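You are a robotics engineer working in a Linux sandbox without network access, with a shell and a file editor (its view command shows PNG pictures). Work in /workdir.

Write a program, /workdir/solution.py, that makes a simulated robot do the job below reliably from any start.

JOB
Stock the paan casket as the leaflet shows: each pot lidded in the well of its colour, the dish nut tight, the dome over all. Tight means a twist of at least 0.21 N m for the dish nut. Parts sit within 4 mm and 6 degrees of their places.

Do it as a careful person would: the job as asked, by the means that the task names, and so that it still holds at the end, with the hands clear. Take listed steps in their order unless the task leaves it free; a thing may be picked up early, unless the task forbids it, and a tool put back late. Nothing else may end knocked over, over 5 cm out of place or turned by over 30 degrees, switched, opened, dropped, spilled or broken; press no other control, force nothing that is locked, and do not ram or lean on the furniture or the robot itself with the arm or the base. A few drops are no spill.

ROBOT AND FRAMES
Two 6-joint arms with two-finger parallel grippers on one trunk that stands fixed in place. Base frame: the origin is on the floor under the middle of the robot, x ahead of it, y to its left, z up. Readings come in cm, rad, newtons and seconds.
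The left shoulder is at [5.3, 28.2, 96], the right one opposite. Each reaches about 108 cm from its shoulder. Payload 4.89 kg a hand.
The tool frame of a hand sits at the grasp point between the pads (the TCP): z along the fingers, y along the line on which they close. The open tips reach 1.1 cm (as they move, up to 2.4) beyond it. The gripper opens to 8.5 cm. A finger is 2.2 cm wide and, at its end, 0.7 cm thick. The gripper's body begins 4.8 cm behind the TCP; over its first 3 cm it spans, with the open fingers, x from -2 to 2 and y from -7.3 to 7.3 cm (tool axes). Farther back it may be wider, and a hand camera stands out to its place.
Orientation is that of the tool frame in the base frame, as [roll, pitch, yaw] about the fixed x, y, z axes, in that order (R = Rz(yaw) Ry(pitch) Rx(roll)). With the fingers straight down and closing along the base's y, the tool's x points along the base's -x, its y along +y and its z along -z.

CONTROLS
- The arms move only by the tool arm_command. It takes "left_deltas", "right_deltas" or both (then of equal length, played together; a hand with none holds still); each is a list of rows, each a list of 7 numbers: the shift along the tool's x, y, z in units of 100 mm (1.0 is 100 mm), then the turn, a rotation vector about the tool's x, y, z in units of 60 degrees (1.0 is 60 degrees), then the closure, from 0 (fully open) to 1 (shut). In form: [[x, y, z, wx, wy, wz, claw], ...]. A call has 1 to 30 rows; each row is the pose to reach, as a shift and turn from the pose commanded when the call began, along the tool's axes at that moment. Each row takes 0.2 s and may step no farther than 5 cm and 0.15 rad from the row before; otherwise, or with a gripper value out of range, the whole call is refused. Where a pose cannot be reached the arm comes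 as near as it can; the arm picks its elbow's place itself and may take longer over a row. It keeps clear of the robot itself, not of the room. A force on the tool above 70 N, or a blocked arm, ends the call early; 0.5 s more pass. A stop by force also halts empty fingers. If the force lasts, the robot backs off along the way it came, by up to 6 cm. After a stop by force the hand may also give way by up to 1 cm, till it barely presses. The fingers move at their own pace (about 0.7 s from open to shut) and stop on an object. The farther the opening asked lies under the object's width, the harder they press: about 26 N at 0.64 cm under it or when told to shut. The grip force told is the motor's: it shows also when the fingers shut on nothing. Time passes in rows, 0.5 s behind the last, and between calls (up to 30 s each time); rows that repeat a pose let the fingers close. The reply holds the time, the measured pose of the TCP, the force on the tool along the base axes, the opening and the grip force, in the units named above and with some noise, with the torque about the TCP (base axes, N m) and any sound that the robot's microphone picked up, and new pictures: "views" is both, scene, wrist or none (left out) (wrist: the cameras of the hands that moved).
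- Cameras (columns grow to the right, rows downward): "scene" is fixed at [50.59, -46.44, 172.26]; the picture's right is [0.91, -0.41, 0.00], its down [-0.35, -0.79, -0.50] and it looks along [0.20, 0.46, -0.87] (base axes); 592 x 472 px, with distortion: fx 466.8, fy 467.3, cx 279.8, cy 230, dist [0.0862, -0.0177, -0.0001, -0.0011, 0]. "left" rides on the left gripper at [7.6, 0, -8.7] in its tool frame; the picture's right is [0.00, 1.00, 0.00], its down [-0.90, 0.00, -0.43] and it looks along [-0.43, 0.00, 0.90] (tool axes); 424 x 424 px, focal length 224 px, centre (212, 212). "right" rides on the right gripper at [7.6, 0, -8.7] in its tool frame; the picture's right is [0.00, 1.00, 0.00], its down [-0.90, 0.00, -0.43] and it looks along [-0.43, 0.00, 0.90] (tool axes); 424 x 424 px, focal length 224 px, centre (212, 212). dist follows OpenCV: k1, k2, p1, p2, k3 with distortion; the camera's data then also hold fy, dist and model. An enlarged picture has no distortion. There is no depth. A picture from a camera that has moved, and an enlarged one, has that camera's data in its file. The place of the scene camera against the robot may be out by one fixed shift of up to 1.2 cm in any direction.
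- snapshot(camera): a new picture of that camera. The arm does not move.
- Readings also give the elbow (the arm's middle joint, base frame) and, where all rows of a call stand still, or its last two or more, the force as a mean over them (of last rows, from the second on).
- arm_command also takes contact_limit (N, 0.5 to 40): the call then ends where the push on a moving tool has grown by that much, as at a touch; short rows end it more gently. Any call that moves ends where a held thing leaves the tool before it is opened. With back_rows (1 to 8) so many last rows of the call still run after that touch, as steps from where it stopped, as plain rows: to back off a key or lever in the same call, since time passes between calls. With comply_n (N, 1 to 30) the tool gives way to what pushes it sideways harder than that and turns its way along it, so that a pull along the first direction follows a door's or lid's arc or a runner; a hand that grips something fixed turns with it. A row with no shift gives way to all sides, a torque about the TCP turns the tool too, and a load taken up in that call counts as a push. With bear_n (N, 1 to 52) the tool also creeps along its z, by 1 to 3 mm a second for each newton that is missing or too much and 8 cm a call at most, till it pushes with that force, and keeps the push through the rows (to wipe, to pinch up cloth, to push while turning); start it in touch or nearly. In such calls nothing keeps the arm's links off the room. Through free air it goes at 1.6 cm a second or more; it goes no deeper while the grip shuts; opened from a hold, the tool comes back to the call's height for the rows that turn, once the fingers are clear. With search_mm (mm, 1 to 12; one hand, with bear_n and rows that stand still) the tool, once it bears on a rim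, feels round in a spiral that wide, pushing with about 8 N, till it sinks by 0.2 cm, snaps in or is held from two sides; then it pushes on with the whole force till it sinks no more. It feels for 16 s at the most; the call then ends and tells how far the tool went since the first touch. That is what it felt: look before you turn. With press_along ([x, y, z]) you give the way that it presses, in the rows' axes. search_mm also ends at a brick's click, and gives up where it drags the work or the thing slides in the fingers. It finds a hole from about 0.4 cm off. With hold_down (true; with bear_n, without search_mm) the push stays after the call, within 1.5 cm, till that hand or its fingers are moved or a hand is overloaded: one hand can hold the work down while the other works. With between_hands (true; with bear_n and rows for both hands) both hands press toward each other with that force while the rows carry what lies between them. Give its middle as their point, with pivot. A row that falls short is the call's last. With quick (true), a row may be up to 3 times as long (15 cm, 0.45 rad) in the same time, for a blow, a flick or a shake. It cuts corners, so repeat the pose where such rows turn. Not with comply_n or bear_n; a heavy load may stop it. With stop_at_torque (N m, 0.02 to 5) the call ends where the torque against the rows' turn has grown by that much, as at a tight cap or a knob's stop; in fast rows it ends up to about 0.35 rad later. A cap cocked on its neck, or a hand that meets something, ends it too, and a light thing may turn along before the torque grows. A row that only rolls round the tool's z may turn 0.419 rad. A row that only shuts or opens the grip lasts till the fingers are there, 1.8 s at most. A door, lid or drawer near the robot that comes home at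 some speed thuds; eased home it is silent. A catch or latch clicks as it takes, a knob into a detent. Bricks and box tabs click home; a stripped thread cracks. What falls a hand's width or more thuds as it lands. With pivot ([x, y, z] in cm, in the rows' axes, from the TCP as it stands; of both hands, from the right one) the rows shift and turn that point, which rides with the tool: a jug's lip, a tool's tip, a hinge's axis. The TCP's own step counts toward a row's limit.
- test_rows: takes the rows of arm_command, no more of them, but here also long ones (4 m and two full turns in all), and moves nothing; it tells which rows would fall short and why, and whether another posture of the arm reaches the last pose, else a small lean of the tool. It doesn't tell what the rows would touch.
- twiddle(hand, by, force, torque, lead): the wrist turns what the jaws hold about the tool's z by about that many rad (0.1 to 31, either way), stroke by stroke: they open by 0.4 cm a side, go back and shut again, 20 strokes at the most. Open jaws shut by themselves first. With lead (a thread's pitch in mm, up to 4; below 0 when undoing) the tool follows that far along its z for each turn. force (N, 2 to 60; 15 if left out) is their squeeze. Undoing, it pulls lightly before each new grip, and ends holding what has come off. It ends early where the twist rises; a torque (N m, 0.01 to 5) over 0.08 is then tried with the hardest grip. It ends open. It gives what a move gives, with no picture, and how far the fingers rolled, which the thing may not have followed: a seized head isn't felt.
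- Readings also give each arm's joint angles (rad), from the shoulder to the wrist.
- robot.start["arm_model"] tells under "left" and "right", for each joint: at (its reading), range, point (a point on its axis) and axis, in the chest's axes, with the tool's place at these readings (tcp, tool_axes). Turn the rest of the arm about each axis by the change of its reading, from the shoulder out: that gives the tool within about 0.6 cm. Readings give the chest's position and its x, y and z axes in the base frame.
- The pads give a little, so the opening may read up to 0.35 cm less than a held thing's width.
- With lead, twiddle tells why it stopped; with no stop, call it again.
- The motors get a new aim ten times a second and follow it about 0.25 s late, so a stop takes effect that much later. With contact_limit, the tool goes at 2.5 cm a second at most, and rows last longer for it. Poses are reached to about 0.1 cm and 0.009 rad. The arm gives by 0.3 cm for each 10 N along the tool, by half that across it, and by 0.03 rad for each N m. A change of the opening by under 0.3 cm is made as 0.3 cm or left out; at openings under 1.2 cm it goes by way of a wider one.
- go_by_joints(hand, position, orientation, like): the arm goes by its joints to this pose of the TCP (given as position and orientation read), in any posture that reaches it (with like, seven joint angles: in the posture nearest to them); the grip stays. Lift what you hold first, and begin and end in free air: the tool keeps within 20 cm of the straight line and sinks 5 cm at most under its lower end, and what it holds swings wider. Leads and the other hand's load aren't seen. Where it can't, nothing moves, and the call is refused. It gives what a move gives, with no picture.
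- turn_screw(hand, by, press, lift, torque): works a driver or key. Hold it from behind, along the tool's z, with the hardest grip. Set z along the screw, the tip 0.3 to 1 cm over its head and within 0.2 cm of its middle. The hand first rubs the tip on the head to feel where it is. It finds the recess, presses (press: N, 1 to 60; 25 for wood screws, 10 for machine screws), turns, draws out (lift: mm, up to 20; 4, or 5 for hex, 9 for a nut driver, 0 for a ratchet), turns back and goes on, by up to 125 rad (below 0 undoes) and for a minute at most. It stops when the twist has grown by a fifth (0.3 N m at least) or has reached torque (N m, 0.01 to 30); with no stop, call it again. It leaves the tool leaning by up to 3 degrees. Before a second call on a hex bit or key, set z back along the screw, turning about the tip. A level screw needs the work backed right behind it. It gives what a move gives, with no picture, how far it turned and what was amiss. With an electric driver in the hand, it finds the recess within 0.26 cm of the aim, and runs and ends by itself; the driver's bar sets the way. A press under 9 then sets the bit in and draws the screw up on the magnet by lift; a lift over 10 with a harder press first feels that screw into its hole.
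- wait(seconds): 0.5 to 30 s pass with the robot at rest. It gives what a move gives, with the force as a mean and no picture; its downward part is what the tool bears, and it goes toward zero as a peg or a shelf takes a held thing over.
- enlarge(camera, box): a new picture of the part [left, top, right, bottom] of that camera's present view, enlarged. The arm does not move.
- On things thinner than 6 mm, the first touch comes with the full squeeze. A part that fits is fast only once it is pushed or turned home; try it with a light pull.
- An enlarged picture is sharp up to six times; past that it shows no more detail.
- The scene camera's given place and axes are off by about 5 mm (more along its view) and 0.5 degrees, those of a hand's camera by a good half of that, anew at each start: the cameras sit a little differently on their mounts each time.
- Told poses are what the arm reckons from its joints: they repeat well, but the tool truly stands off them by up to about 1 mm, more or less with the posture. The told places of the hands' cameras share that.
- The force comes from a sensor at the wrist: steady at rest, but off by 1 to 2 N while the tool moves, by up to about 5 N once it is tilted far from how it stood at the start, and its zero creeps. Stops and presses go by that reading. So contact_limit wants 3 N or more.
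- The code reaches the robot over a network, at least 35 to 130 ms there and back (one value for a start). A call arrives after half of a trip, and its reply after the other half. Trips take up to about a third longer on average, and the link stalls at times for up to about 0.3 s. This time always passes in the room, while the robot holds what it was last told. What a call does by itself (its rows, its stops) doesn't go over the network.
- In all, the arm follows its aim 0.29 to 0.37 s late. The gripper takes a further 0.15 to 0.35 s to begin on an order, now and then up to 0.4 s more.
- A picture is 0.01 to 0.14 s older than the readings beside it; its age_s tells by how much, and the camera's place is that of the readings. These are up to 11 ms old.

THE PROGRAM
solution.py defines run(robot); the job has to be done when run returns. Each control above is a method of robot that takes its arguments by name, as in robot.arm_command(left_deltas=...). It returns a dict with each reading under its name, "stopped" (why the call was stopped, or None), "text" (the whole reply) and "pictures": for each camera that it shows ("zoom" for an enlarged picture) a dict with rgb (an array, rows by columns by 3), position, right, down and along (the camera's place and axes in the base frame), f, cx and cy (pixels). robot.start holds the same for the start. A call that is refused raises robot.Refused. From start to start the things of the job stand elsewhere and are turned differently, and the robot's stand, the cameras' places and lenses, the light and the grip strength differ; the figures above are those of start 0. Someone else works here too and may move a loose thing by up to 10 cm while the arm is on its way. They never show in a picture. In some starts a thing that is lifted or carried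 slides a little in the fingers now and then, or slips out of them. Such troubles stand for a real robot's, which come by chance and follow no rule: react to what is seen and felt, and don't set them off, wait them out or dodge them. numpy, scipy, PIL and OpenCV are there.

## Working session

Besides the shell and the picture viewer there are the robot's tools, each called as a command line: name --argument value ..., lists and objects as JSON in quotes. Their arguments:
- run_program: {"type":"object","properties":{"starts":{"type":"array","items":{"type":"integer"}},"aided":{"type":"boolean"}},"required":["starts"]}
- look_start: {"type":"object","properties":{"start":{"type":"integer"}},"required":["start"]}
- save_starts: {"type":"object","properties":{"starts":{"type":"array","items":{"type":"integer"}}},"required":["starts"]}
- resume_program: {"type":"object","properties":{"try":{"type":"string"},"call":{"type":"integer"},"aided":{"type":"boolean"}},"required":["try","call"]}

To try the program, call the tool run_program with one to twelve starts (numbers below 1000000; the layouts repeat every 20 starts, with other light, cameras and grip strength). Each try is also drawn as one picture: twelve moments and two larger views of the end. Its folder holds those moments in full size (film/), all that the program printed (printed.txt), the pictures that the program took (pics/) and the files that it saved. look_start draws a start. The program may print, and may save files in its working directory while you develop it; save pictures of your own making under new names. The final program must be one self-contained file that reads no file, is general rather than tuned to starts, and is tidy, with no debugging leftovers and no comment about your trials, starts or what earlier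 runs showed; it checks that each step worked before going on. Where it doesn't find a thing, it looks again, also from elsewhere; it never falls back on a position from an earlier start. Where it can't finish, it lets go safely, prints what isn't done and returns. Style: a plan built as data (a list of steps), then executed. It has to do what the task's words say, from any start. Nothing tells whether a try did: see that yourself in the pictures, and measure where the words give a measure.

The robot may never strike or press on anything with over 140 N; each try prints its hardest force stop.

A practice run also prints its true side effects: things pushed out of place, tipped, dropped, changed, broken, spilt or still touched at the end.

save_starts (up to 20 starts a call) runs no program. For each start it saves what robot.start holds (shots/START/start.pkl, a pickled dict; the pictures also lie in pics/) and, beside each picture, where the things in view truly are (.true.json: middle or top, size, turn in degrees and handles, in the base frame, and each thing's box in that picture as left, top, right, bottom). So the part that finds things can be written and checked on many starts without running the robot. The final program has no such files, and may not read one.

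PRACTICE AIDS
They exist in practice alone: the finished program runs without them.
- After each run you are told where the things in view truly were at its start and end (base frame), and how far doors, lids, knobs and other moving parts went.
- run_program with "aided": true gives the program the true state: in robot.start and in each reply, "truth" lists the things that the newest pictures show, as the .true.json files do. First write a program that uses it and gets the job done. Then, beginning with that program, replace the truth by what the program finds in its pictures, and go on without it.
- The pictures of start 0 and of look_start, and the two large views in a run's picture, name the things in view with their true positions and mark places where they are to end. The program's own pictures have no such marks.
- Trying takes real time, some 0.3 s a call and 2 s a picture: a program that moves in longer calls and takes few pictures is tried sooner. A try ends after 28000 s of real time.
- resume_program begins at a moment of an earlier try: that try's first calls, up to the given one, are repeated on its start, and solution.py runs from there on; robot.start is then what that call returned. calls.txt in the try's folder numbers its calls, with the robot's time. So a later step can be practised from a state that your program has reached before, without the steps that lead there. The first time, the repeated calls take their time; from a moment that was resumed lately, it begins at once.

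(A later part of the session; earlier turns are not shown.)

View /workdir/pics/m0.png

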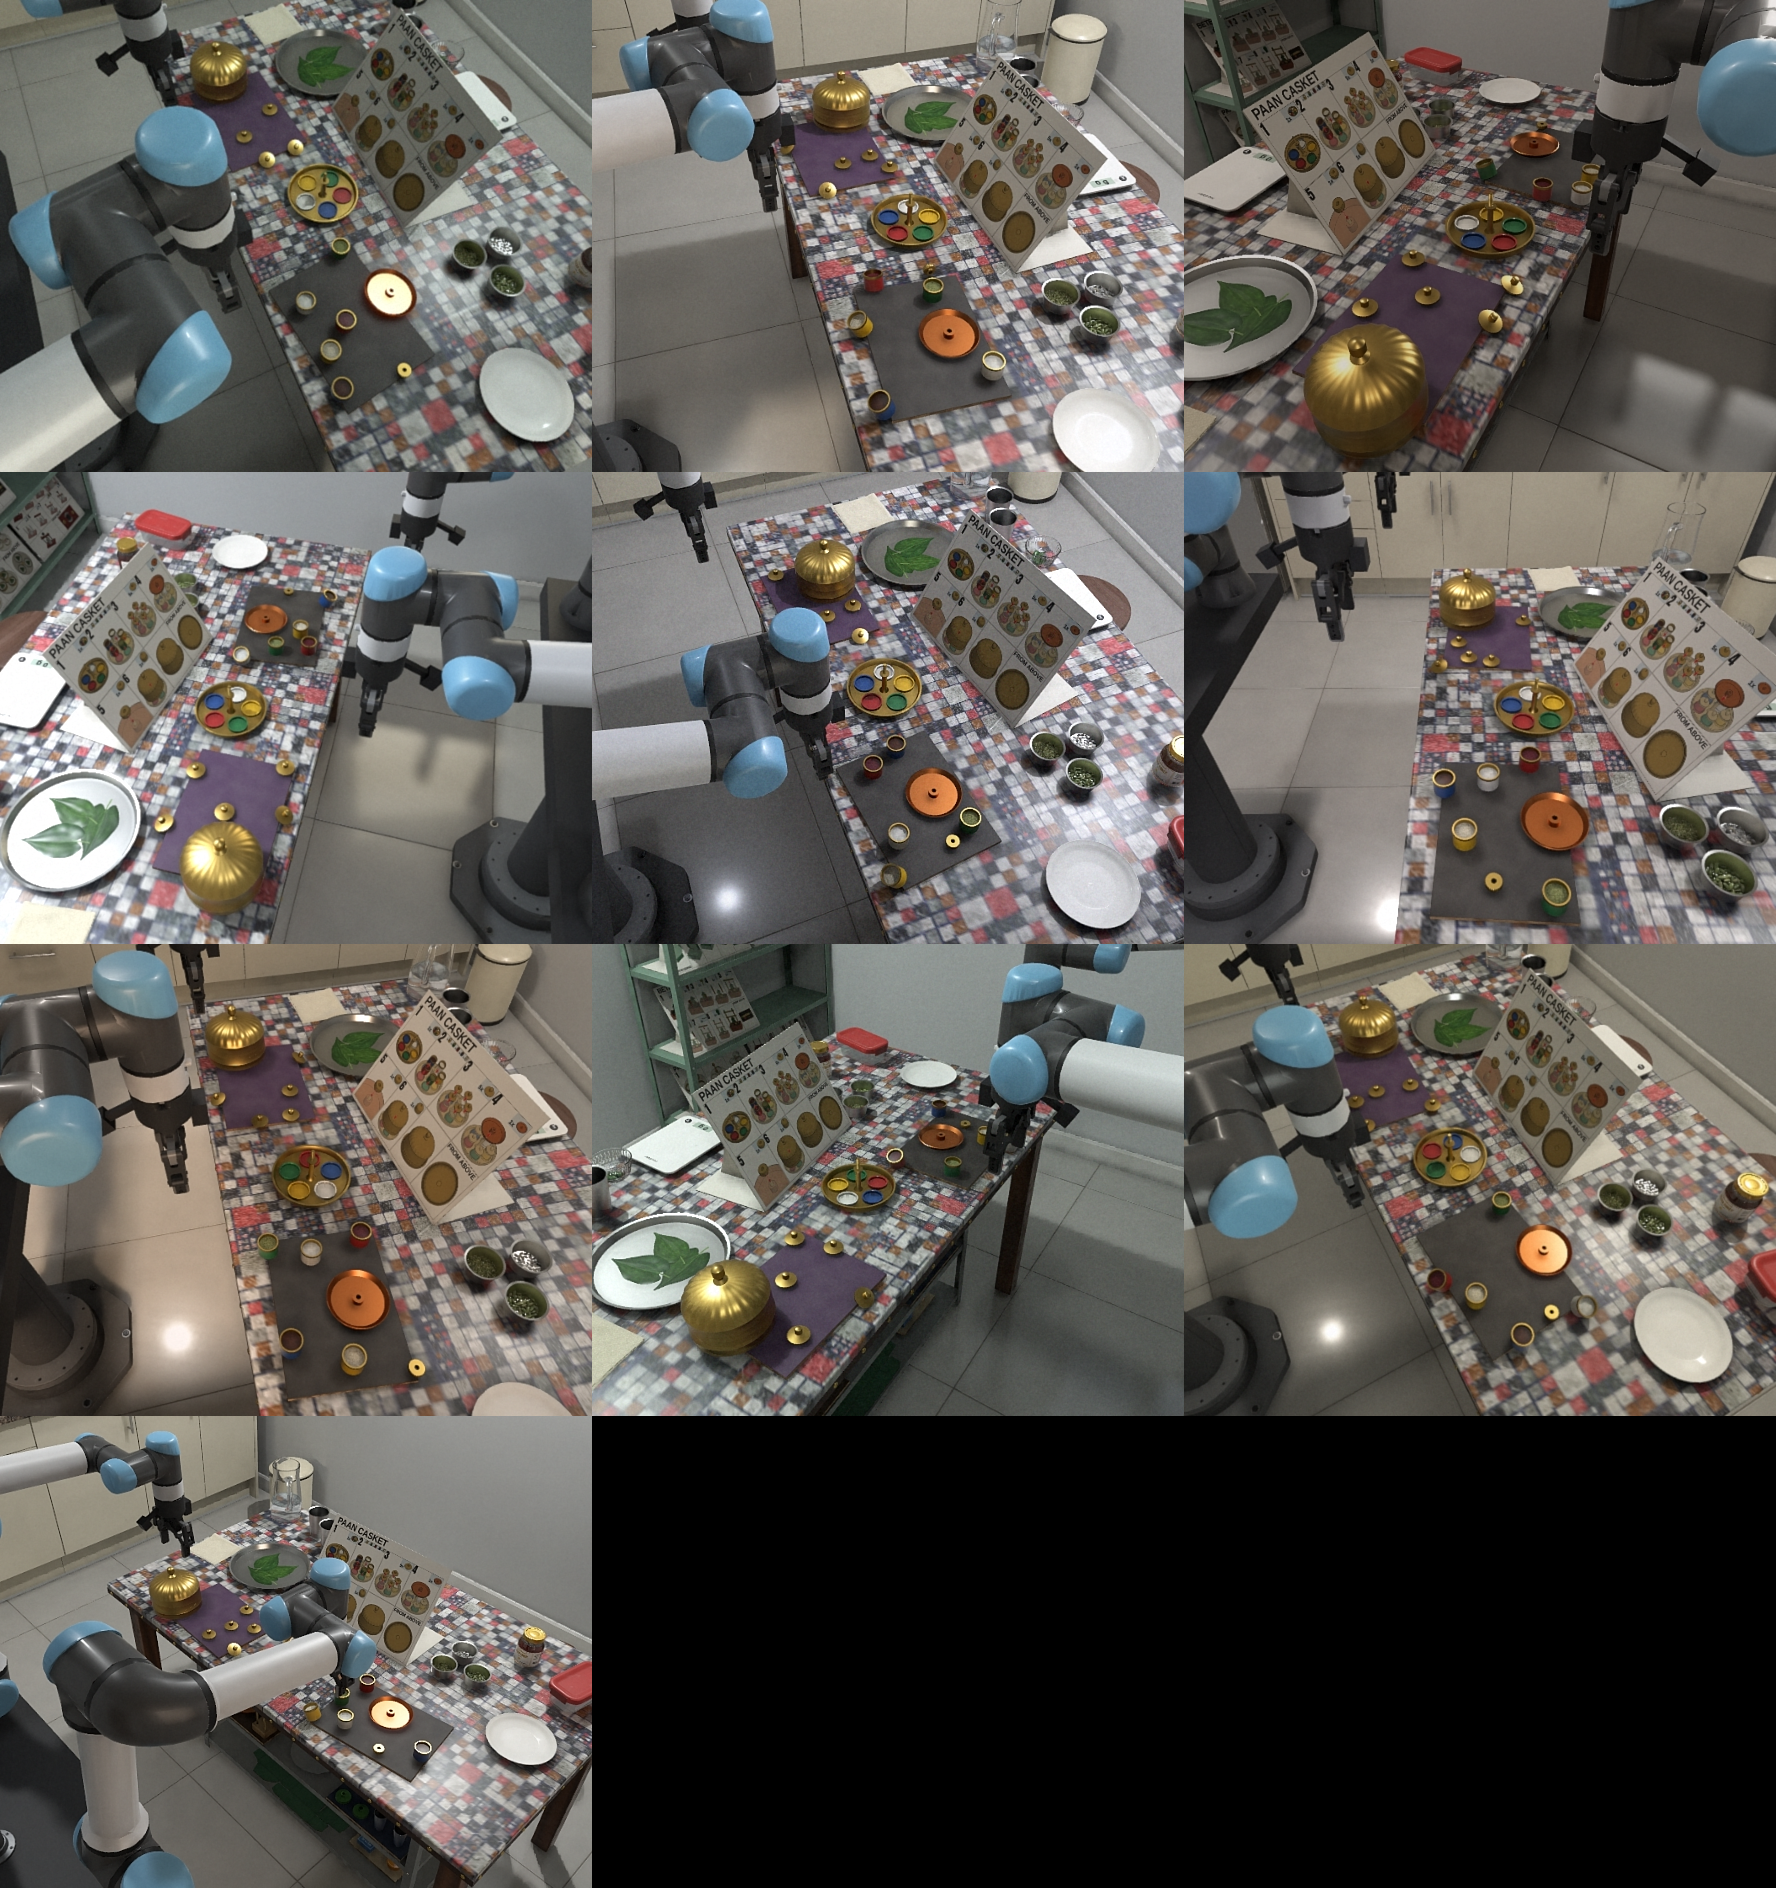

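```bash
cd /workdir; cat > tab2.py <<'E'
import json,pickle,collections,numpy as np
D=collections.defaultdict(list)
for s in range(20):
    T={}
    for c in ['scene','left','right']:
        for x in json.load(open(f'shots/{s}/pics/000_{c}.true.json'))['things']:
            T[(x['name'],tuple(x['centre']))]=x
    t=list(T.values())
    tr=[x for x in t if 'tray' in x['name']][0]
    print(s,len(t),'tray',tr['centre'][:2],tr['yaw'],' '.join(f"{x['name'].replace('pot','').replace('casket','').strip()}:T{x['tilt']}" for x in t if x['tilt']))
    for x in t:
        n=x['name']; n='pot' if n.endswith(' pot') else n
        D[n].append(x['centre']+x['size']+[x['centre'][0]-tr['centre'][0],x['centre'][1]-tr['centre'][1]])
for n,v in D.items():
    v=np.array(v); print(n,len(v),v.min(0).round(1),v.max(0).round(1))
E
python3 tab2.py
cat > solution.py <<'E'
import numpy as np, cv2
def run(robot):
    print([m for m in dir(robot) if not m.startswith('_')])
    r=robot.enlarge(camera='scene',box=[330,0,510,230])
    r=robot.enlarge(camera='scene',box=[270,145,380,240])
    print(r.keys(), r['text'])
    print({k:(v if k!='rgb' else v.shape) for k,v in r['pictures']['zoom'].items()})
E
```

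```text
0 16 tray [86.5, 9.3] 96.0 lid:T22 lid:T25 leaf dish:T9
1 16 tray [86.9, 5.9] -15.0 lid:T28 blue:T19 lid:T32 red:T21 yellow:T25 dome:T4 dish nut:T90
2 16 tray [79.3, 6.3] -87.0 lid:T25 green:T23 lid:T25 dome:T6
3 15 tray [90.0, 12.3] -179.0 white:T26 lid:T25 blue:T25 lid:T19
4 16 tray [82.3, -1.1] -21.0 lid:T21 yellow:T28
5 16 tray [87.4, -3.6] 3.0 lid:T23
6 16 tray [77.2, -6.1] -155.0 lid:T22 lid:T30 dome:T5
7 15 tray [92.5, 3.8] 4.0 white:T19 lid:T33 red:T25 dome:T6
8 16 tray [82.3, -11.7] -107.0 white:T23 red:T24 dome:T5
9 16 tray [88.1, 1.8] 17.0 lid:T27 yellow:T26 dome:T5
10 16 tray [77.8, 0.7] 12.0 green:T17 lid:T22 dome:T5
11 16 tray [75.2, -9.9] -98.0 white:T21 blue:T18 lid:T26 red:T19 yellow:T25
12 16 tray [78.9, -1.2] 175.0 lid:T27 lid:T29 lid:T33 yellow:T21 dish nut:T47
13 16 tray [75.3, 5.2] -97.0 blue:T19 lid:T28 lid:T25 dish nut:T56
14 16 tray [73.6, -5.7] -160.0 red:T26 yellow:T19 dome:T6 dish nut:T52
15 16 tray [76.8, -9.0] -147.0 lid:T20 leaf dish:T9
16 16 tray [70.8, 2.5] -91.0 lid:T21 lid:T22 dish nut:T11
17 16 tray [75.9, 9.0] -44.0 lid:T24 yellow:T18 leaf dish:T9
18 16 tray [87.1, 3.0] 176.0 red:T20 yellow:T25
19 16 tray [66.0, -4.9] -75.0 white:T24 lid:T33 lid:T32 leaf dish:T8 dish nut:T11
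paan casket tray 20 [ 66.  -11.7  80.6  17.4  17.4   9.3   0.    0. ] [92.5 12.3 80.6 17.4 17.4  9.3  0.   0. ]
pot 100 [ 51.3 -56.4  77.7   4.1   4.    3.4 -24.4 -49.1] [ 92.9  -4.6  78.5   4.1   4.    3.4   9.3 -13. ]
pot lid 100 [ 51.    4.6  77.7   4.2   4.2   2.5 -23.7  10.4] [94.3 46.1 78.   4.2  4.2  2.5  8.8 46.1]
leaf dish 20 [ 62.6 -45.5  77.5  11.6  11.6   1.6 -12.6 -35.6] [ 90.2 -19.6  77.6  11.6  11.6   1.6   9.5 -28.6]
casket dome 20 [ 57.9  30.9  83.6  15.5  15.5  14.1 -18.6  34.8] [89.2 55.1 83.8 15.5 15.5 14.1  2.1 48.5]
dish nut 20 [ 61.8 -54.5  76.8   2.8   2.8   1.4 -15.7 -48.4] [ 86.9 -10.2  77.5   2.8   2.8   1.4   6.4 -16.1]
dome board 19 [ 61.9  20.   76.4  30.   22.    0.8 -11.9  26.2] [82.  40.8 76.4 30.  22.   0.8  0.9 34.5]
pot board 19 [ 62.  -41.3  76.4  30.   22.    0.8 -12.4 -34.2] [ 82.  -22.1  76.4  30.   22.    0.8   0.8 -28.3]
```

run_program --starts '[0]' --aided true

```text
start 0: the program ran to its end; ended at 0 s after 2 calls; force stops 0; side effects: none; picture: runs/003_start0/film.png
truly, at the start (base frame, cm): paan casket tray middle [86.5, 9.3, 80.6], turned 96.0 degrees; white pot middle [69.9, -15.7, 78.5], turned -97.0 degrees; pot lid middle [67.6, 38.9, 78.0], turned -81.0 degrees; blue pot middle [68.7, -34.4, 78.5], turned -3.0 degrees; pot lid middle [77.8, 24.2, 77.7], turned -139.0 degrees; red pot middle [75.7, -22.7, 78.5], turned -155.0 degrees; pot lid middle [75.3, 33.9, 78.0], turned 73.0 degrees; green pot middle [82.7, -7.0, 78.5], turned -91.0 degrees; pot lid middle [86.3, 24.8, 77.8], turned -178.0 degrees; yellow pot middle [70.0, -27.1, 78.5], turned -82.0 degrees; pot lid middle [85.4, 40.0, 78.0], turned 91.0 degrees; leaf dish middle [88.1, -20.5, 77.5], turned 167.0 degrees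; casket dome middle [76.5, 55.1, 83.8], turned -109.0 degrees; dish nut middle [81.9, -36.0, 77.5], turned 143.0 degrees; dome board middle [78.4, 40.3, 76.4], turned -87.0 degrees; pot board middle [76.9, -22.4, 76.4], turned -82.0 degrees
truly, at the end (base frame, cm): paan casket tray middle [86.5, 9.3, 80.6], turned 96.0 degrees; white pot middle [69.9, -15.7, 78.5], turned -97.0 degrees; pot lid middle [67.6, 38.9, 78.0], turned -81.0 degrees; blue pot middle [68.7, -34.4, 78.5], turned -3.0 degrees; pot lid middle [77.8, 24.2, 77.7], turned -139.0 degrees; red pot middle [75.7, -22.7, 78.5], turned -155.0 degrees; pot lid middle [75.3, 33.9, 78.0], turned 73.0 degrees; green pot middle [82.7, -7.0, 78.5], turned -91.0 degrees; pot lid middle [86.3, 24.8, 77.8], turned -178.0 degrees; yellow pot middle [70.0, -27.1, 78.5], turned -82.0 degrees; pot lid middle [85.4, 40.0, 78.0], turned 91.0 degrees; leaf dish middle [88.1, -20.5, 77.5], turned 167.0 degrees; casket dome middle [76.5, 55.1, 83.8], turned -109.0 degrees; dish nut middle [81.9, -36.0, 77.5], turned 143.0 degrees; dome board middle [78.4, 40.3, 76.4], turned -87.0 degrees; pot board middle [76.9, -22.4, 76.4], turned -82.0 degrees
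['Refused', 'start']
dict_keys(['stopped', 'text', '5.03 times; it has an f, cx and cy of its own', 'truth', 'pictures']) 5.03 times; it has an f, cx and cy of its own
{'position': array([ 50.59, -46.44, 172.26]), 'right': array([ 0.9134, -0.4072,  0.    ]), 'down': array([-0.3528, -0.7915, -0.4991]), 'along': array([ 0.2032,  0.4558, -0.8666]), 'f': 2348.9, 'cx': 69.3, 'cy': 426.0, 'age_s': 0.032, 'rgb': (476, 592, 3)}
```

```bash
cd /workdir; ls -R runs/003_start0; cat runs/003_start0/calls.txt; cat runs/003_start0/pics/*zoom*.json | head -c 1500
```

```text
runs/003_start0:
calls.txt
film
film.png
pics
printed.txt
solution.py

runs/003_start0/film:
00_0s.png
01_0s.png
02_0s.png
03_0s.png
04_0s.png
05_0s.png
06_0s.png
07_0s.png
08_0s.png
09_0s.png
10_0s.png
11_0s.png

runs/003_start0/pics:
000_left.json
000_left.png
000_right.json
000_right.png
000_scene.json
000_scene.png
001_zoom.json
001_zoom.png
002_zoom.json
002_zoom.png
1 0.1 s enlarge
2 0.2 s enlarge
{"position": [50.59, -46.44, 172.26], "right": [0.9134, -0.4072, 0.0], "down": [-0.3528, -0.7915, -0.4991], "along": [0.2032, 0.4558, -0.8666], "f": 986.7, "cx": 4.6, "cy": 476.1, "age_s": 0.021}{"position": [50.59, -46.44, 172.26], "right": [0.9134, -0.4072, 0.0], "down": [-0.3528, -0.7915, -0.4991], "along": [0.2032, 0.4558, -0.8666], "f": 2348.9, "cx": 69.3, "cy": 426.0, "age_s": 0.032}
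```

View /workdir/runs/003_start0/film.png

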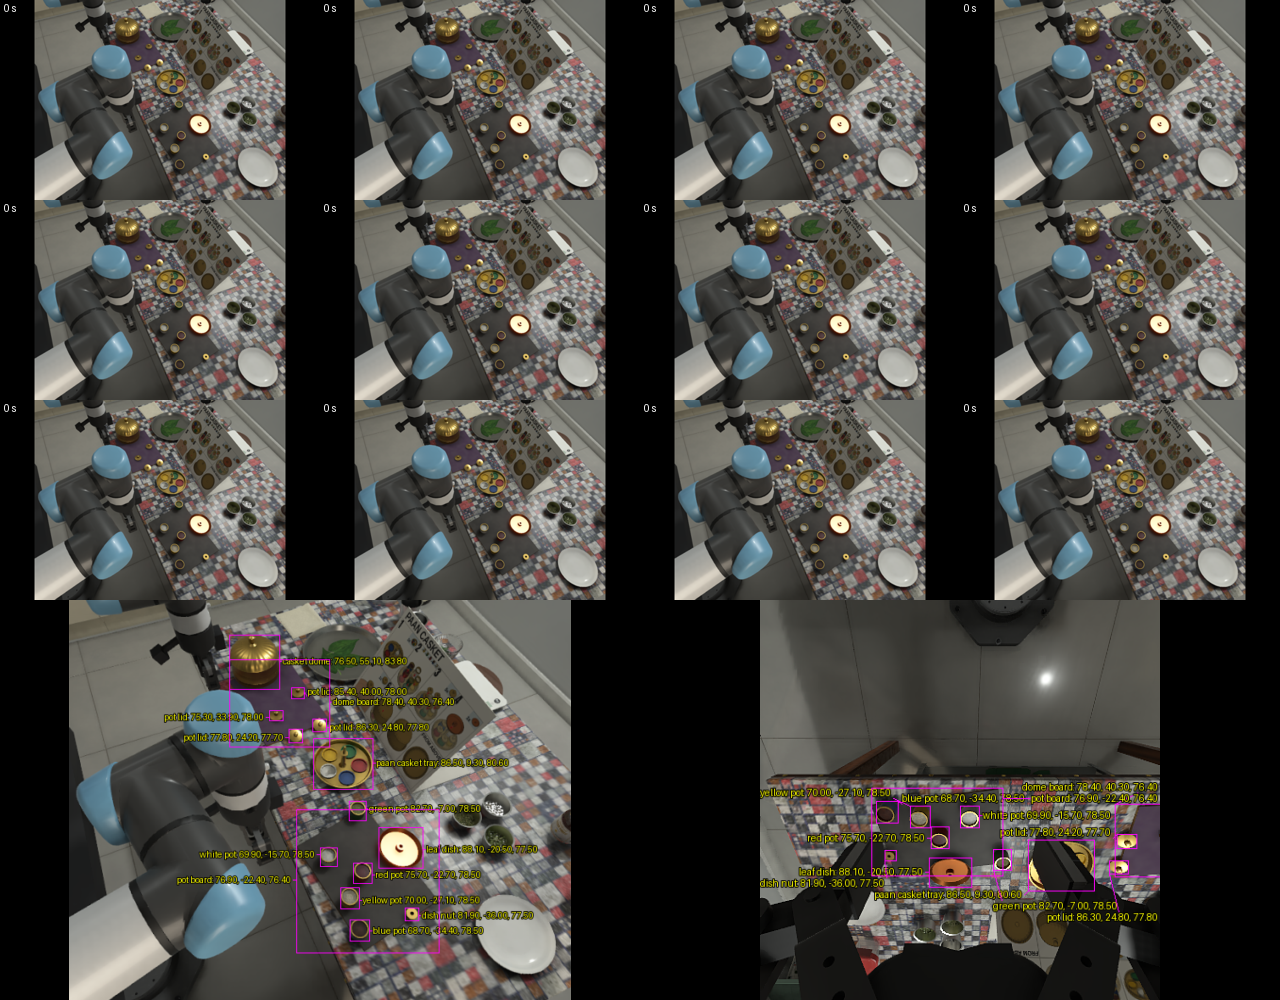

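```bash
mkdir -p /workdir/dev; cd /workdir/dev; cat > base.py <<'E'
import numpy as np, cv2, pickle
from scipy.spatial.transform import Rotation as Rot
def unit(v):
    v=np.asarray(v,float); return v/np.linalg.norm(v)
DOWN=np.diag([-1.,1,-1])
def rz(a): return Rot.from_euler('z',a,degrees=True).as_matrix()
def ry(a): return Rot.from_euler('y',a,degrees=True).as_matrix()
def rx(a): return Rot.from_euler('x',a,degrees=True).as_matrix()
def tool(yaw=0,lean=0,az=None):
    """tool pointing down, yawed, then leaning outward toward azimuth az"""
    az=yaw if az is None else az
    return rz(az)@ry(-lean)@rz(-az)@rz(yaw)@DOWN
CAM=np.array([7.6,0,-8.7]); ALONG=unit([-0.432,0,0.902])
class Arm:
    def __init__(s,robot,side):
        s.robot=robot; s.side=side; s.claw=0.; s.read(robot.start)
        s.claw=max(0,1-s.opening/8.5)
    def read(s,r):
        if s.side+'_position' in r:
            s.p=np.array(r[s.side+'_position'],float); s.R=Rot.from_euler('xyz',r[s.side+'_orientation']).as_matrix()
            s.opening=r[s.side+'_opening']; s.force=np.array(r[s.side+'_wrist_force'])
        s.last=r
    def rows(s,p,R,step=4.5,turn=0.14,claw=None):
        d=s.R.T@(np.asarray(p,float)-s.p); w=Rot.from_matrix(s.R.T@R).as_rotvec()
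        n=int(max(1,np.ceil(np.linalg.norm(d)/step),np.ceil(np.linalg.norm(w)/turn)))
        return [[*(d*k/n/10),*(w*k/n/np.radians(60)),s.claw] for k in range(1,n+1)]
    def go(s,p=None,R=None,claw=None,step=4.5,turn=0.14,hold=0,**kw):
        p=s.p if p is None else p; R=s.R if R is None else R
        if claw is not None: s.claw=float(claw)
        while True:
            rows=s.rows(p,R,step,turn)
            more=len(rows)+hold>30
            rows=rows[:25] if more else rows+[rows[-1]]*hold
            r=s.robot.arm_command(**{s.side+'_deltas':[[float(v) for v in x] for x in rows]},**kw); s.read(r)
            if r['stopped'] or not more: return r
    def aim(s,target,dist,R):
        return s.go(np.asarray(target)-R@(CAM+ALONG*dist),R,hold=1)
    def snap(s): return s.robot.snapshot(camera=s.side)['pictures'][s.side]
    def zoom(s,pt,half):
        c=s.p+s.R@CAM; q=s.R.T@(np.asarray(pt)-c)
        z=q@ALONG; u=212+223.9*q[1]/z; v=212+223.9*(q@[-0.902,0,-0.432])/z; h=max(223.9*half/z,20)
        u=np.clip(u,h,424-h); v=np.clip(v,h,424-h)
        r=s.robot.enlarge(camera=s.side,box=[int(u-h),int(v-h),int(u+h),int(v+h)])
        return r['pictures']['zoom']
def truth(r,name): return [t for t in (r['truth']['things'] if isinstance(r['truth'],dict) else r['truth']) if name in t['name']]
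E
cat > e1.py <<'E'
def run(robot):
    print(type(robot.start['truth']), str(robot.start['truth'])[:300])
    L=Arm(robot,'left'); Rr=Arm(robot,'right')
    tr=np.array(truth(robot.start,'tray')[0]['centre'])
    r=Rr.go([55,-30,112],DOWN); print(r['text'])
    # leaflet
    R=tool(0,35)
    r=L.go([tr[0]-2,tr[1]+2,100],R,hold=1); print(r['text']); 
    L.snap()
    for b in [[100,60,320,280],[20,100,220,300],[200,100,400,300]]:
        robot.enlarge(camera='left',box=b)
    R=tool(0,0)
    r=L.go([tr[0]-14,tr[1],96],R,hold=1); print(r['text']); 
    L.snap(); L.zoom(tr-[0,0,2],10)
    R=tool(0,30)
    r=L.go([tr[0]-16,tr[1],88],R,hold=1); print(r['text']); 
    L.snap(); L.zoom(tr-[0,0,0],10); L.zoom(tr+[0,0,3],3)
E
cat > mk.sh <<'E'
#!/bin/bash
cd /workdir/dev; cat "$@" > /workdir/solution.py
E
chmod +x mk.sh; ./mk.sh base.py e1.py; cd ..; python3 - <<'E'
import pickle,numpy as np
for s in range(0,20,4):
    st=pickle.load(open(f'shots/{s}/start.pkl','rb'))
    m=st['arm_model']['right']; P=np.array(m['point']); print(P[0],np.linalg.norm(np.diff(P,axis=0),axis=1).round(2),np.linalg.norm(P[-1]-m['tcp']))
E
```

```text
[  6. -42.   0.] [13.8   0.   44.47 39.2  12.69 14.14] 14.200003521126323
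[  6. -42.   0.] [13.8   0.   44.48 39.2  12.7  14.14] 14.210003518648403
[  6. -42.   0.] [13.8   0.   44.47 39.2  12.7  14.14] 14.210003518648403
[  6. -42.   0.] [13.8   0.   44.47 39.2  12.7  14.14] 14.210091484575319
[  6. -42.   0.] [13.8   0.   44.48 39.2  12.7  14.14] 14.200031690105485
```

run_program --starts '[6]' --aided true

```text
start 6: the program ran to its end; ended at 8 s after 13 calls; force stops 0; side effects: none; picture: runs/004_start6/film.png
truly, at the start (base frame, cm): paan casket tray middle [77.2, -6.1, 80.6], turned -155.0 degrees; white pot middle [71.9, -25.7, 78.5], turned 172.0 degrees; pot lid middle [60.3, 22.7, 77.7], turned 38.0 degrees; blue pot middle [64.1, -42.2, 78.5], turned -83.0 degrees; pot lid middle [69.3, 12.7, 78.0], turned -171.0 degrees; red pot middle [82.5, -24.0, 78.5], turned -47.0 degrees; pot lid middle [78.9, 21.7, 78.0], turned -135.0 degrees; green pot middle [64.1, -22.6, 78.5], turned -52.0 degrees; pot lid middle [77.1, 13.1, 78.0], turned 81.0 degrees; yellow pot middle [73.7, -46.9, 78.5], turned -86.0 degrees; pot lid middle [84.5, 34.2, 77.8], turned 34.0 degrees; leaf dish middle [78.1, -36.4, 77.6], turned -94.0 degrees; casket dome middle [68.0, 40.5, 83.7], turned -180.0 degrees; dish nut middle [83.6, -50.1, 77.5], turned 131.0 degrees; dome board middle [72.5, 26.8, 76.4], turned -92.0 degrees; pot board middle [73.8, -36.1, 76.4], turned -94.0 degrees
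truly, at the end (base frame, cm): paan casket tray middle [77.2, -6.1, 80.6], turned -155.0 degrees; white pot middle [71.9, -25.7, 78.5], turned 172.0 degrees; blue pot middle [64.1, -42.2, 78.5], turned -83.0 degrees; pot lid middle [69.3, 12.7, 78.0], turned -171.0 degrees; red pot middle [82.5, -24.0, 78.5], turned -47.0 degrees; pot lid middle [78.9, 21.7, 78.0], turned -135.0 degrees; green pot middle [64.1, -22.6, 78.5], turned -52.0 degrees; pot lid middle [77.1, 13.1, 78.0], turned 81.0 degrees; yellow pot middle [73.7, -46.9, 78.5], turned -86.0 degrees; pot lid middle [84.5, 34.2, 77.8], turned 34.0 degrees; leaf dish middle [78.1, -36.4, 77.6], turned -94.0 degrees; casket dome middle [68.0, 40.5, 83.7], turned -180.0 degrees; dish nut middle [83.6, -50.1, 77.5], turned 131.0 degrees; pot board middle [73.8, -36.1, 76.4], turned -94.0 degrees; dome board middle [72.5, 26.8, 76.4], turned -92.0 degrees; leaflet middle [105.9, -1.8, 89.3], turned -84.0 degrees
5]
right joints allow a turn about the tool's z of: [2.967, -2.967]
chest position: [0.0, -0.0, 95.99]
chest axes: [[1.0, 0.0, 0.0], [0.0, 1.0, 0.0], [0.0, 0.0, 1.0]]
time_s: 3.5
left_position: [75.22, -4.05, 99.95]
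left_orientation: [-3.14, 0.607, 3.14]
left_wrist_force: [0.4, 1.3, 0.2]
left_wrist_torque: [-0.17, 0.09, -0.1]
left_opening: 8.51
left_gripper_force: 0.0
left_joint angles: [0.506, 0.658, 0.0, 1.306, 2.51, 1.85, 0.426]
left_elbow: [28.4, 28.8, 129.6]
right_position: [54.99, -30.03, 111.99]
right_orientation: [3.141, 0.0, 3.14]
right_wrist_force: [-0.9, -0.2, -0.4]
right_wrist_torque: [0.03, -0.13, -0.01]
right_opening: 8.51
right_gripper_force: 0.1
right_joint angles: [-0.03, -0.012, 0.0, 1.642, 1.63, 1.571, -0.028]
right_elbow: [5.49, -41.32, 138.5]
left joints allow a turn about the tool's z of: [3.491, -2.618]
chest position: [0.0, -0.0, 95.99]
chest axes: [[1.0, -0.0001, 0.0], [0.0001, 1.0, -0.0001], [0.0, 0.0001, 1.0]]
time_s: 5.9
left_position: [63.21, -6.13, 96.02]
left_orientation: [3.14, 0.005, -3.136]
left_wrist_force: [0.2, 0.1, 0.2]
left_wrist_torque: [-0.02, 0.04, 0.02]
left_opening: 8.51
left_gripper_force: 0.0
left_joint angles: [0.52, 0.644, 0.0, 1.18, 1.827, 1.574, 0.525]
left_elbow: [27.82, 28.69, 129.98]
right_position: [55.0, -30.0, 111.99]
right_orientation: [3.141, 0.0, -3.141]
right_wrist_force: [-0.6, -0.4, -0.2]
right_wrist_torque: [0.05, -0.09, -0.01]
right_opening: 8.51
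right_gripper_force: 0.1
right_joint angles: [-0.03, -0.012, 0.0, 1.642, 1.63, 1.571, -0.028]
right_elbow: [5.49, -41.32, 138.5]
left joints allow a turn about the tool's z of: [3.491, -2.443]
chest position: [0.0, -0.0, 95.99]
chest axes: [[1.0, 0.0, 0.0], [0.0, 1.0, 0.0], [0.0, 0.0, 1.0]]
time_s: 7.9
left_position: [61.26, -6.11, 88.01]
left_orientation: [3.141, 0.523, -3.141]
left_wrist_force: [0.4, 0.7, 1.0]
left_wrist_torque: [-0.1, 0.14, -0.06]
left_opening: 8.51
left_gripper_force: 0.0
left_joint angles: [0.63, 0.62, 0.0, 1.67, 2.728, 1.869, 0.564]
left_elbow: [25.5, 26.91, 130.61]
right_position: [54.99, -29.99, 111.99]
right_orientation: [3.141, 0.0, -3.141]
right_wrist_force: [-0.9, -0.5, -0.5]
right_wrist_torque: [0.08, -0.13, -0.01]
right_opening: 8.51
right_gripper_force: 0.1
right_joint angles: [-0.03, -0.012, 0.0, 1.642, 1.63, 1.571, -0.028]
right_elbow: [5.49, -41.32, 138.5]
left joints allow a turn about the tool's z of: [3.491, -2.443]
chest position: [0.0, -0.0, 95.99]
chest axes: [[1.0, 0.0, 0.0], [0.0, 1.0, 0.0], [0.0, 0.0, 1.0]]
```

```bash
cd /workdir; ls runs/004_start6/pics/*.png | xargs -n1 basename | tr '\n' ' '; head -c 400 runs/004_start6/printed.txt; cat > mont.py <<'E'
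import sys,cv2,numpy as np
# mont.py out cols size files...
out,cols,size=sys.argv[1],int(sys.argv[2]),int(sys.argv[3])
ims=[]
for f in sys.argv[4:]:
    rot=f.endswith('@'); f=f.rstrip('@')
    im=cv2.imread(f)
    if rot: im=im[::-1,::-1]
    k=size/max(im.shape[:2]); im=cv2.resize(im,None,fx=k,fy=k,interpolation=cv2.INTER_CUBIC if k>1 else cv2.INTER_AREA)
    c=np.zeros((size,size,3),np.uint8); c[:im.shape[0],:im.shape[1]]=im[:size,:size]
    cv2.putText(c,f.split('/')[-1][:-4],(3,12),0,0.4,(0,255,255),1); ims.append(c)
while len(ims)%cols: ims.append(np.zeros_like(ims[0]))
cv2.imwrite(out,np.vstack([np.hstack(ims[i:i+cols]) for i in range(0,len(ims),cols)]))
E
P=runs/004_start6/pics; python3 mont.py pics/a.png 2 600 $P/003_left.png@ $P/004_zoom.png@ $P/005_zoom.png@ $P/006_zoom.png@;  python3 mont.py pics/b.png 3 500 $P/008_left.png@ $P/009_zoom.png@ $P/011_left.png@ $P/012_zoom.png@ $P/013_zoom.png@
```

```text
000_left.png 000_right.png 000_scene.png 003_left.png 004_zoom.png 005_zoom.png 006_zoom.png 009_left.png 010_zoom.png 012_left.png 013_zoom.png 014_zoom.png <class 'list'> [{'name': 'paan casket tray', 'centre': [77.2, -6.1, 80.6], 'size': [17.4, 17.4, 9.3], 'yaw': -155.0, 'tilt': 0, 'foot_top_z': [76.0, 85.3]}, {'name': 'white pot', 'centre': [71.9, -25.7, 78.5], 'size': [4.1, 4.0, 3.4], 'yaw': 172.0, 'tilt': 0, 'foot_top_z': [76.8, 80.2]}, {'name': 'pot lid', 'centr
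time_s: 1.1
left_position: [58.76, 21.47, 106.57]
left_orientation: [-3.142, 0.002, [ WARN:0@0.005] global loadsave.cpp:275 findDecoder imread_('runs/004_start6/pics/008_left.png'): can't open/read file: check file path/integrity
Traceback (most recent call last):
  File "/workdir/mont.py", line 8, in <module>
    if rot: im=im[::-1,::-1]
               ~~^^^^^^^^^^^
TypeError: 'NoneType' object is not subscriptable
```

```bash
cd /workdir; P=runs/004_start6/pics; python3 mont.py pics/b.png 3 500 $P/009_left.png@ $P/010_zoom.png@ $P/012_left.png@ $P/013_zoom.png@ $P/014_zoom.png@
```

```text
(no output)
```

View /workdir/pics/a.png

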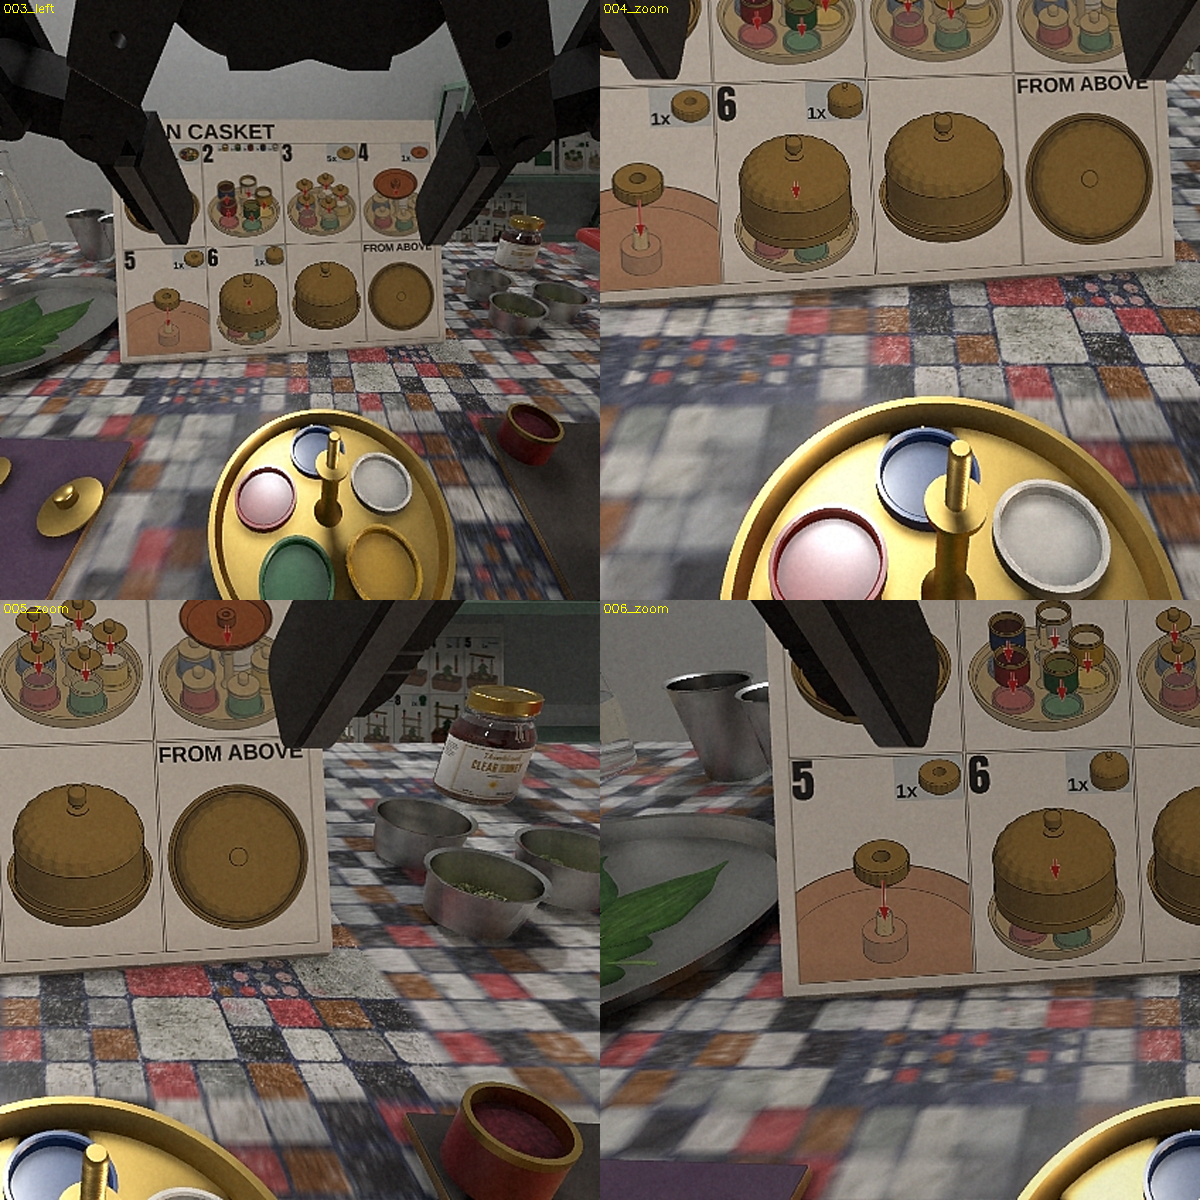

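View /workdir/pics/b.png

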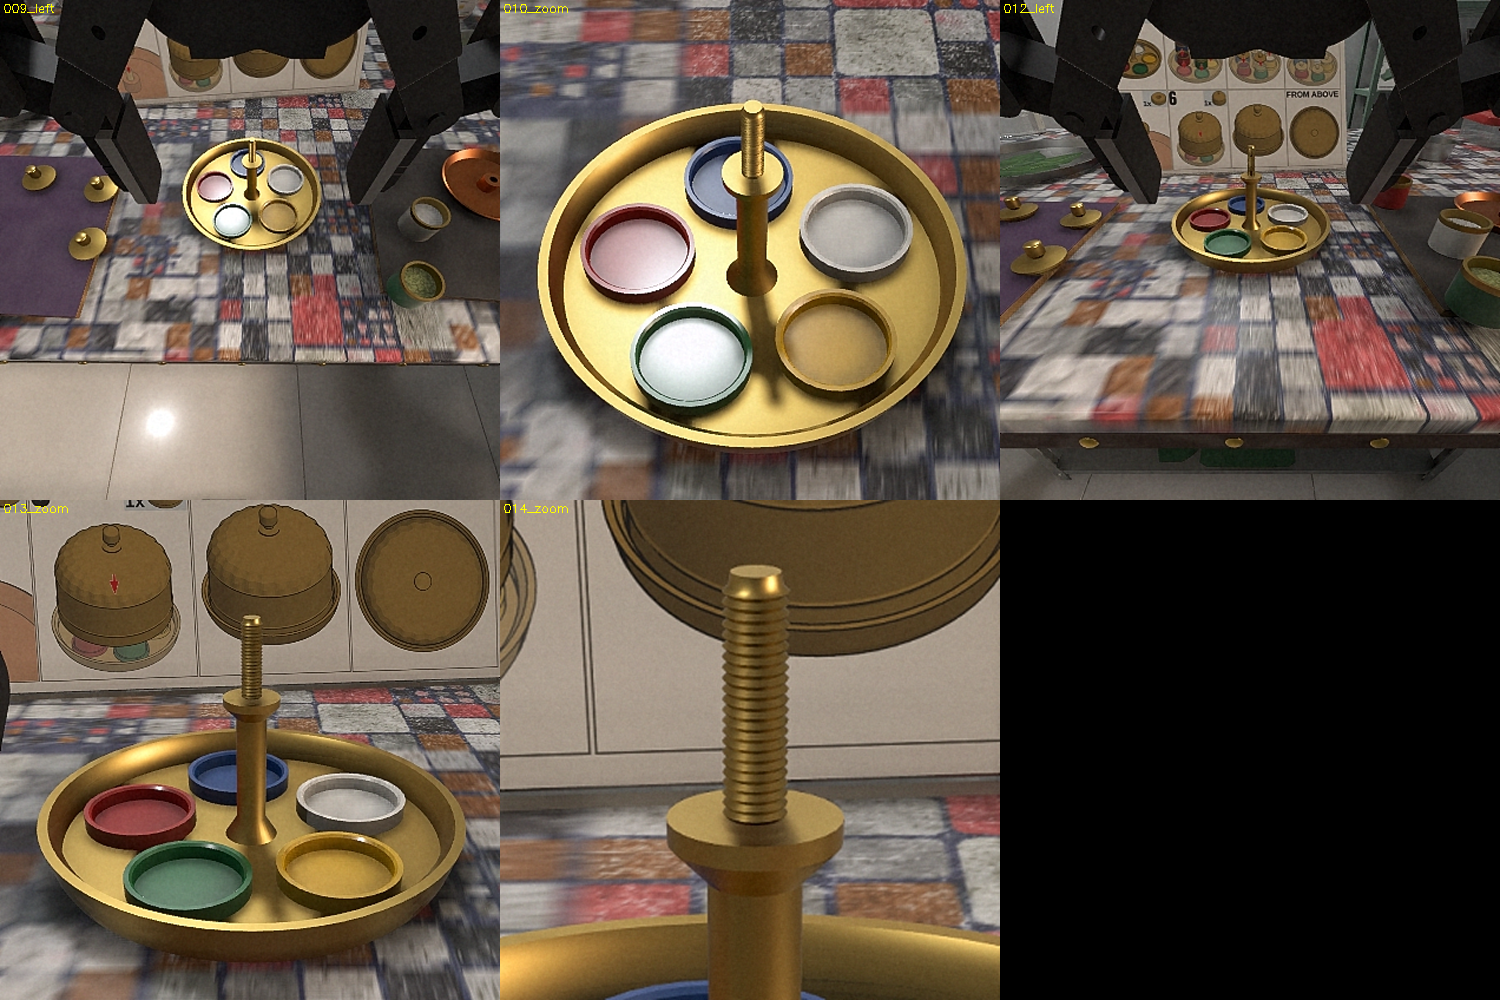

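```bash
cd /workdir/dev; cat > e2.py <<'E'
def run(robot):
    L=Arm(robot,'left'); Rr=Arm(robot,'right')
    T=robot.start
    def look(A,c,half,leans,dist,yaw=0):
        for ln in leans:
            A.go(A.p*[1,1,0]+[0,0,max(A.p[2],96)])
            R=tool(yaw,ln)
            p=np.asarray(c)-R@(CAM+ALONG*dist)
            A.go(p*[1,1,0]+[0,0,max(p[2],96)],R)
            A.aim(c,dist,R); A.zoom(c,half)
    look(Rr,truth(T,'green pot')[0]['centre'],3,[-20,10,45],22)
    look(Rr,truth(T,'leaf dish')[0]['centre'],7,[-20,10,40],26)
    look(Rr,truth(T,'dish nut')[0]['centre'],2.2,[-10,35],22)
    Rr.go([55,-40,105],DOWN)
    lids=truth(T,'pot lid')
    look(L,lids[1]['centre'],3,[-20,10,45],22)
    look(L,lids[0]['centre'],3,[0],22)
    L.go([55,20,105],DOWN)
    d=np.array(truth(T,'dome')[0]['centre'])
    R=tool(0,55); L.aim(d,34,R); L.zoom(d,9); L.zoom(d+[0,0,5.5],2.5)
    L.go([55,20,105],DOWN)
    tr=np.array(truth(T,'tray')[0]['centre'])
    R=tool(0,50); L.aim(tr,30,R); L.zoom(tr,9.5)
    L.go([55,0,105],DOWN)
    R=tool(0,-20); L.aim(tr,32,R); L.zoom(tr-[0,0,3],9.5)
E
./mk.sh base.py e2.py
```

```text
(no output)
```

run_program --starts '[6]' --aided true

```text
start 6: the program ran to its end; ended at 69 s after 59 calls; force stops 0; side effects: none; picture: runs/005_start6/film.png
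truly, at the start (base frame, cm): paan casket tray middle [77.2, -6.1, 80.6], turned -155.0 degrees; white pot middle [71.9, -25.7, 78.5], turned 172.0 degrees; pot lid middle [60.3, 22.7, 77.7], turned 38.0 degrees; blue pot middle [64.1, -42.2, 78.5], turned -83.0 degrees; pot lid middle [69.3, 12.7, 78.0], turned -171.0 degrees; red pot middle [82.5, -24.0, 78.5], turned -47.0 degrees; pot lid middle [78.9, 21.7, 78.0], turned -135.0 degrees; green pot middle [64.1, -22.6, 78.5], turned -52.0 degrees; pot lid middle [77.1, 13.1, 78.0], turned 81.0 degrees; yellow pot middle [73.7, -46.9, 78.5], turned -86.0 degrees; pot lid middle [84.5, 34.2, 77.8], turned 34.0 degrees; leaf dish middle [78.1, -36.4, 77.6], turned -94.0 degrees; casket dome middle [68.0, 40.5, 83.7], turned -180.0 degrees; dish nut middle [83.6, -50.1, 77.5], turned 131.0 degrees; dome board middle [72.5, 26.8, 76.4], turned -92.0 degrees; pot board middle [73.8, -36.1, 76.4], turned -94.0 degrees
truly, at the end (base frame, cm): paan casket tray middle [77.2, -6.1, 80.6], turned -155.0 degrees; white pot middle [71.9, -25.7, 78.5], turned 172.0 degrees; pot lid middle [60.3, 22.7, 77.7], turned 38.0 degrees; blue pot middle [64.1, -42.2, 78.5], turned -83.0 degrees; pot lid middle [69.3, 12.7, 78.0], turned -171.0 degrees; red pot middle [82.5, -24.0, 78.5], turned -47.0 degrees; pot lid middle [78.9, 21.7, 78.0], turned -135.0 degrees; green pot middle [64.1, -22.6, 78.5], turned -52.0 degrees; pot lid middle [77.1, 13.1, 78.0], turned 81.0 degrees; yellow pot middle [73.7, -46.9, 78.5], turned -86.0 degrees; pot lid middle [84.5, 34.2, 77.8], turned 34.0 degrees; leaf dish middle [78.1, -36.4, 77.6], turned -94.0 degrees; casket dome middle [68.0, 40.5, 83.7], turned -180.0 degrees; dish nut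 middle [83.6, -50.1, 77.5], turned 131.0 degrees; pot board middle [73.8, -36.1, 76.4], turned -94.0 degrees; leaflet middle [105.9, -1.8, 89.3], turned -84.0 degrees
```

```bash
cd /workdir; P=runs/005_start6/pics; python3 mont.py pics/a.png 4 424 $(ls $P/*zoom.png | sed 's/$/@/')
```

```text
(no output)
```

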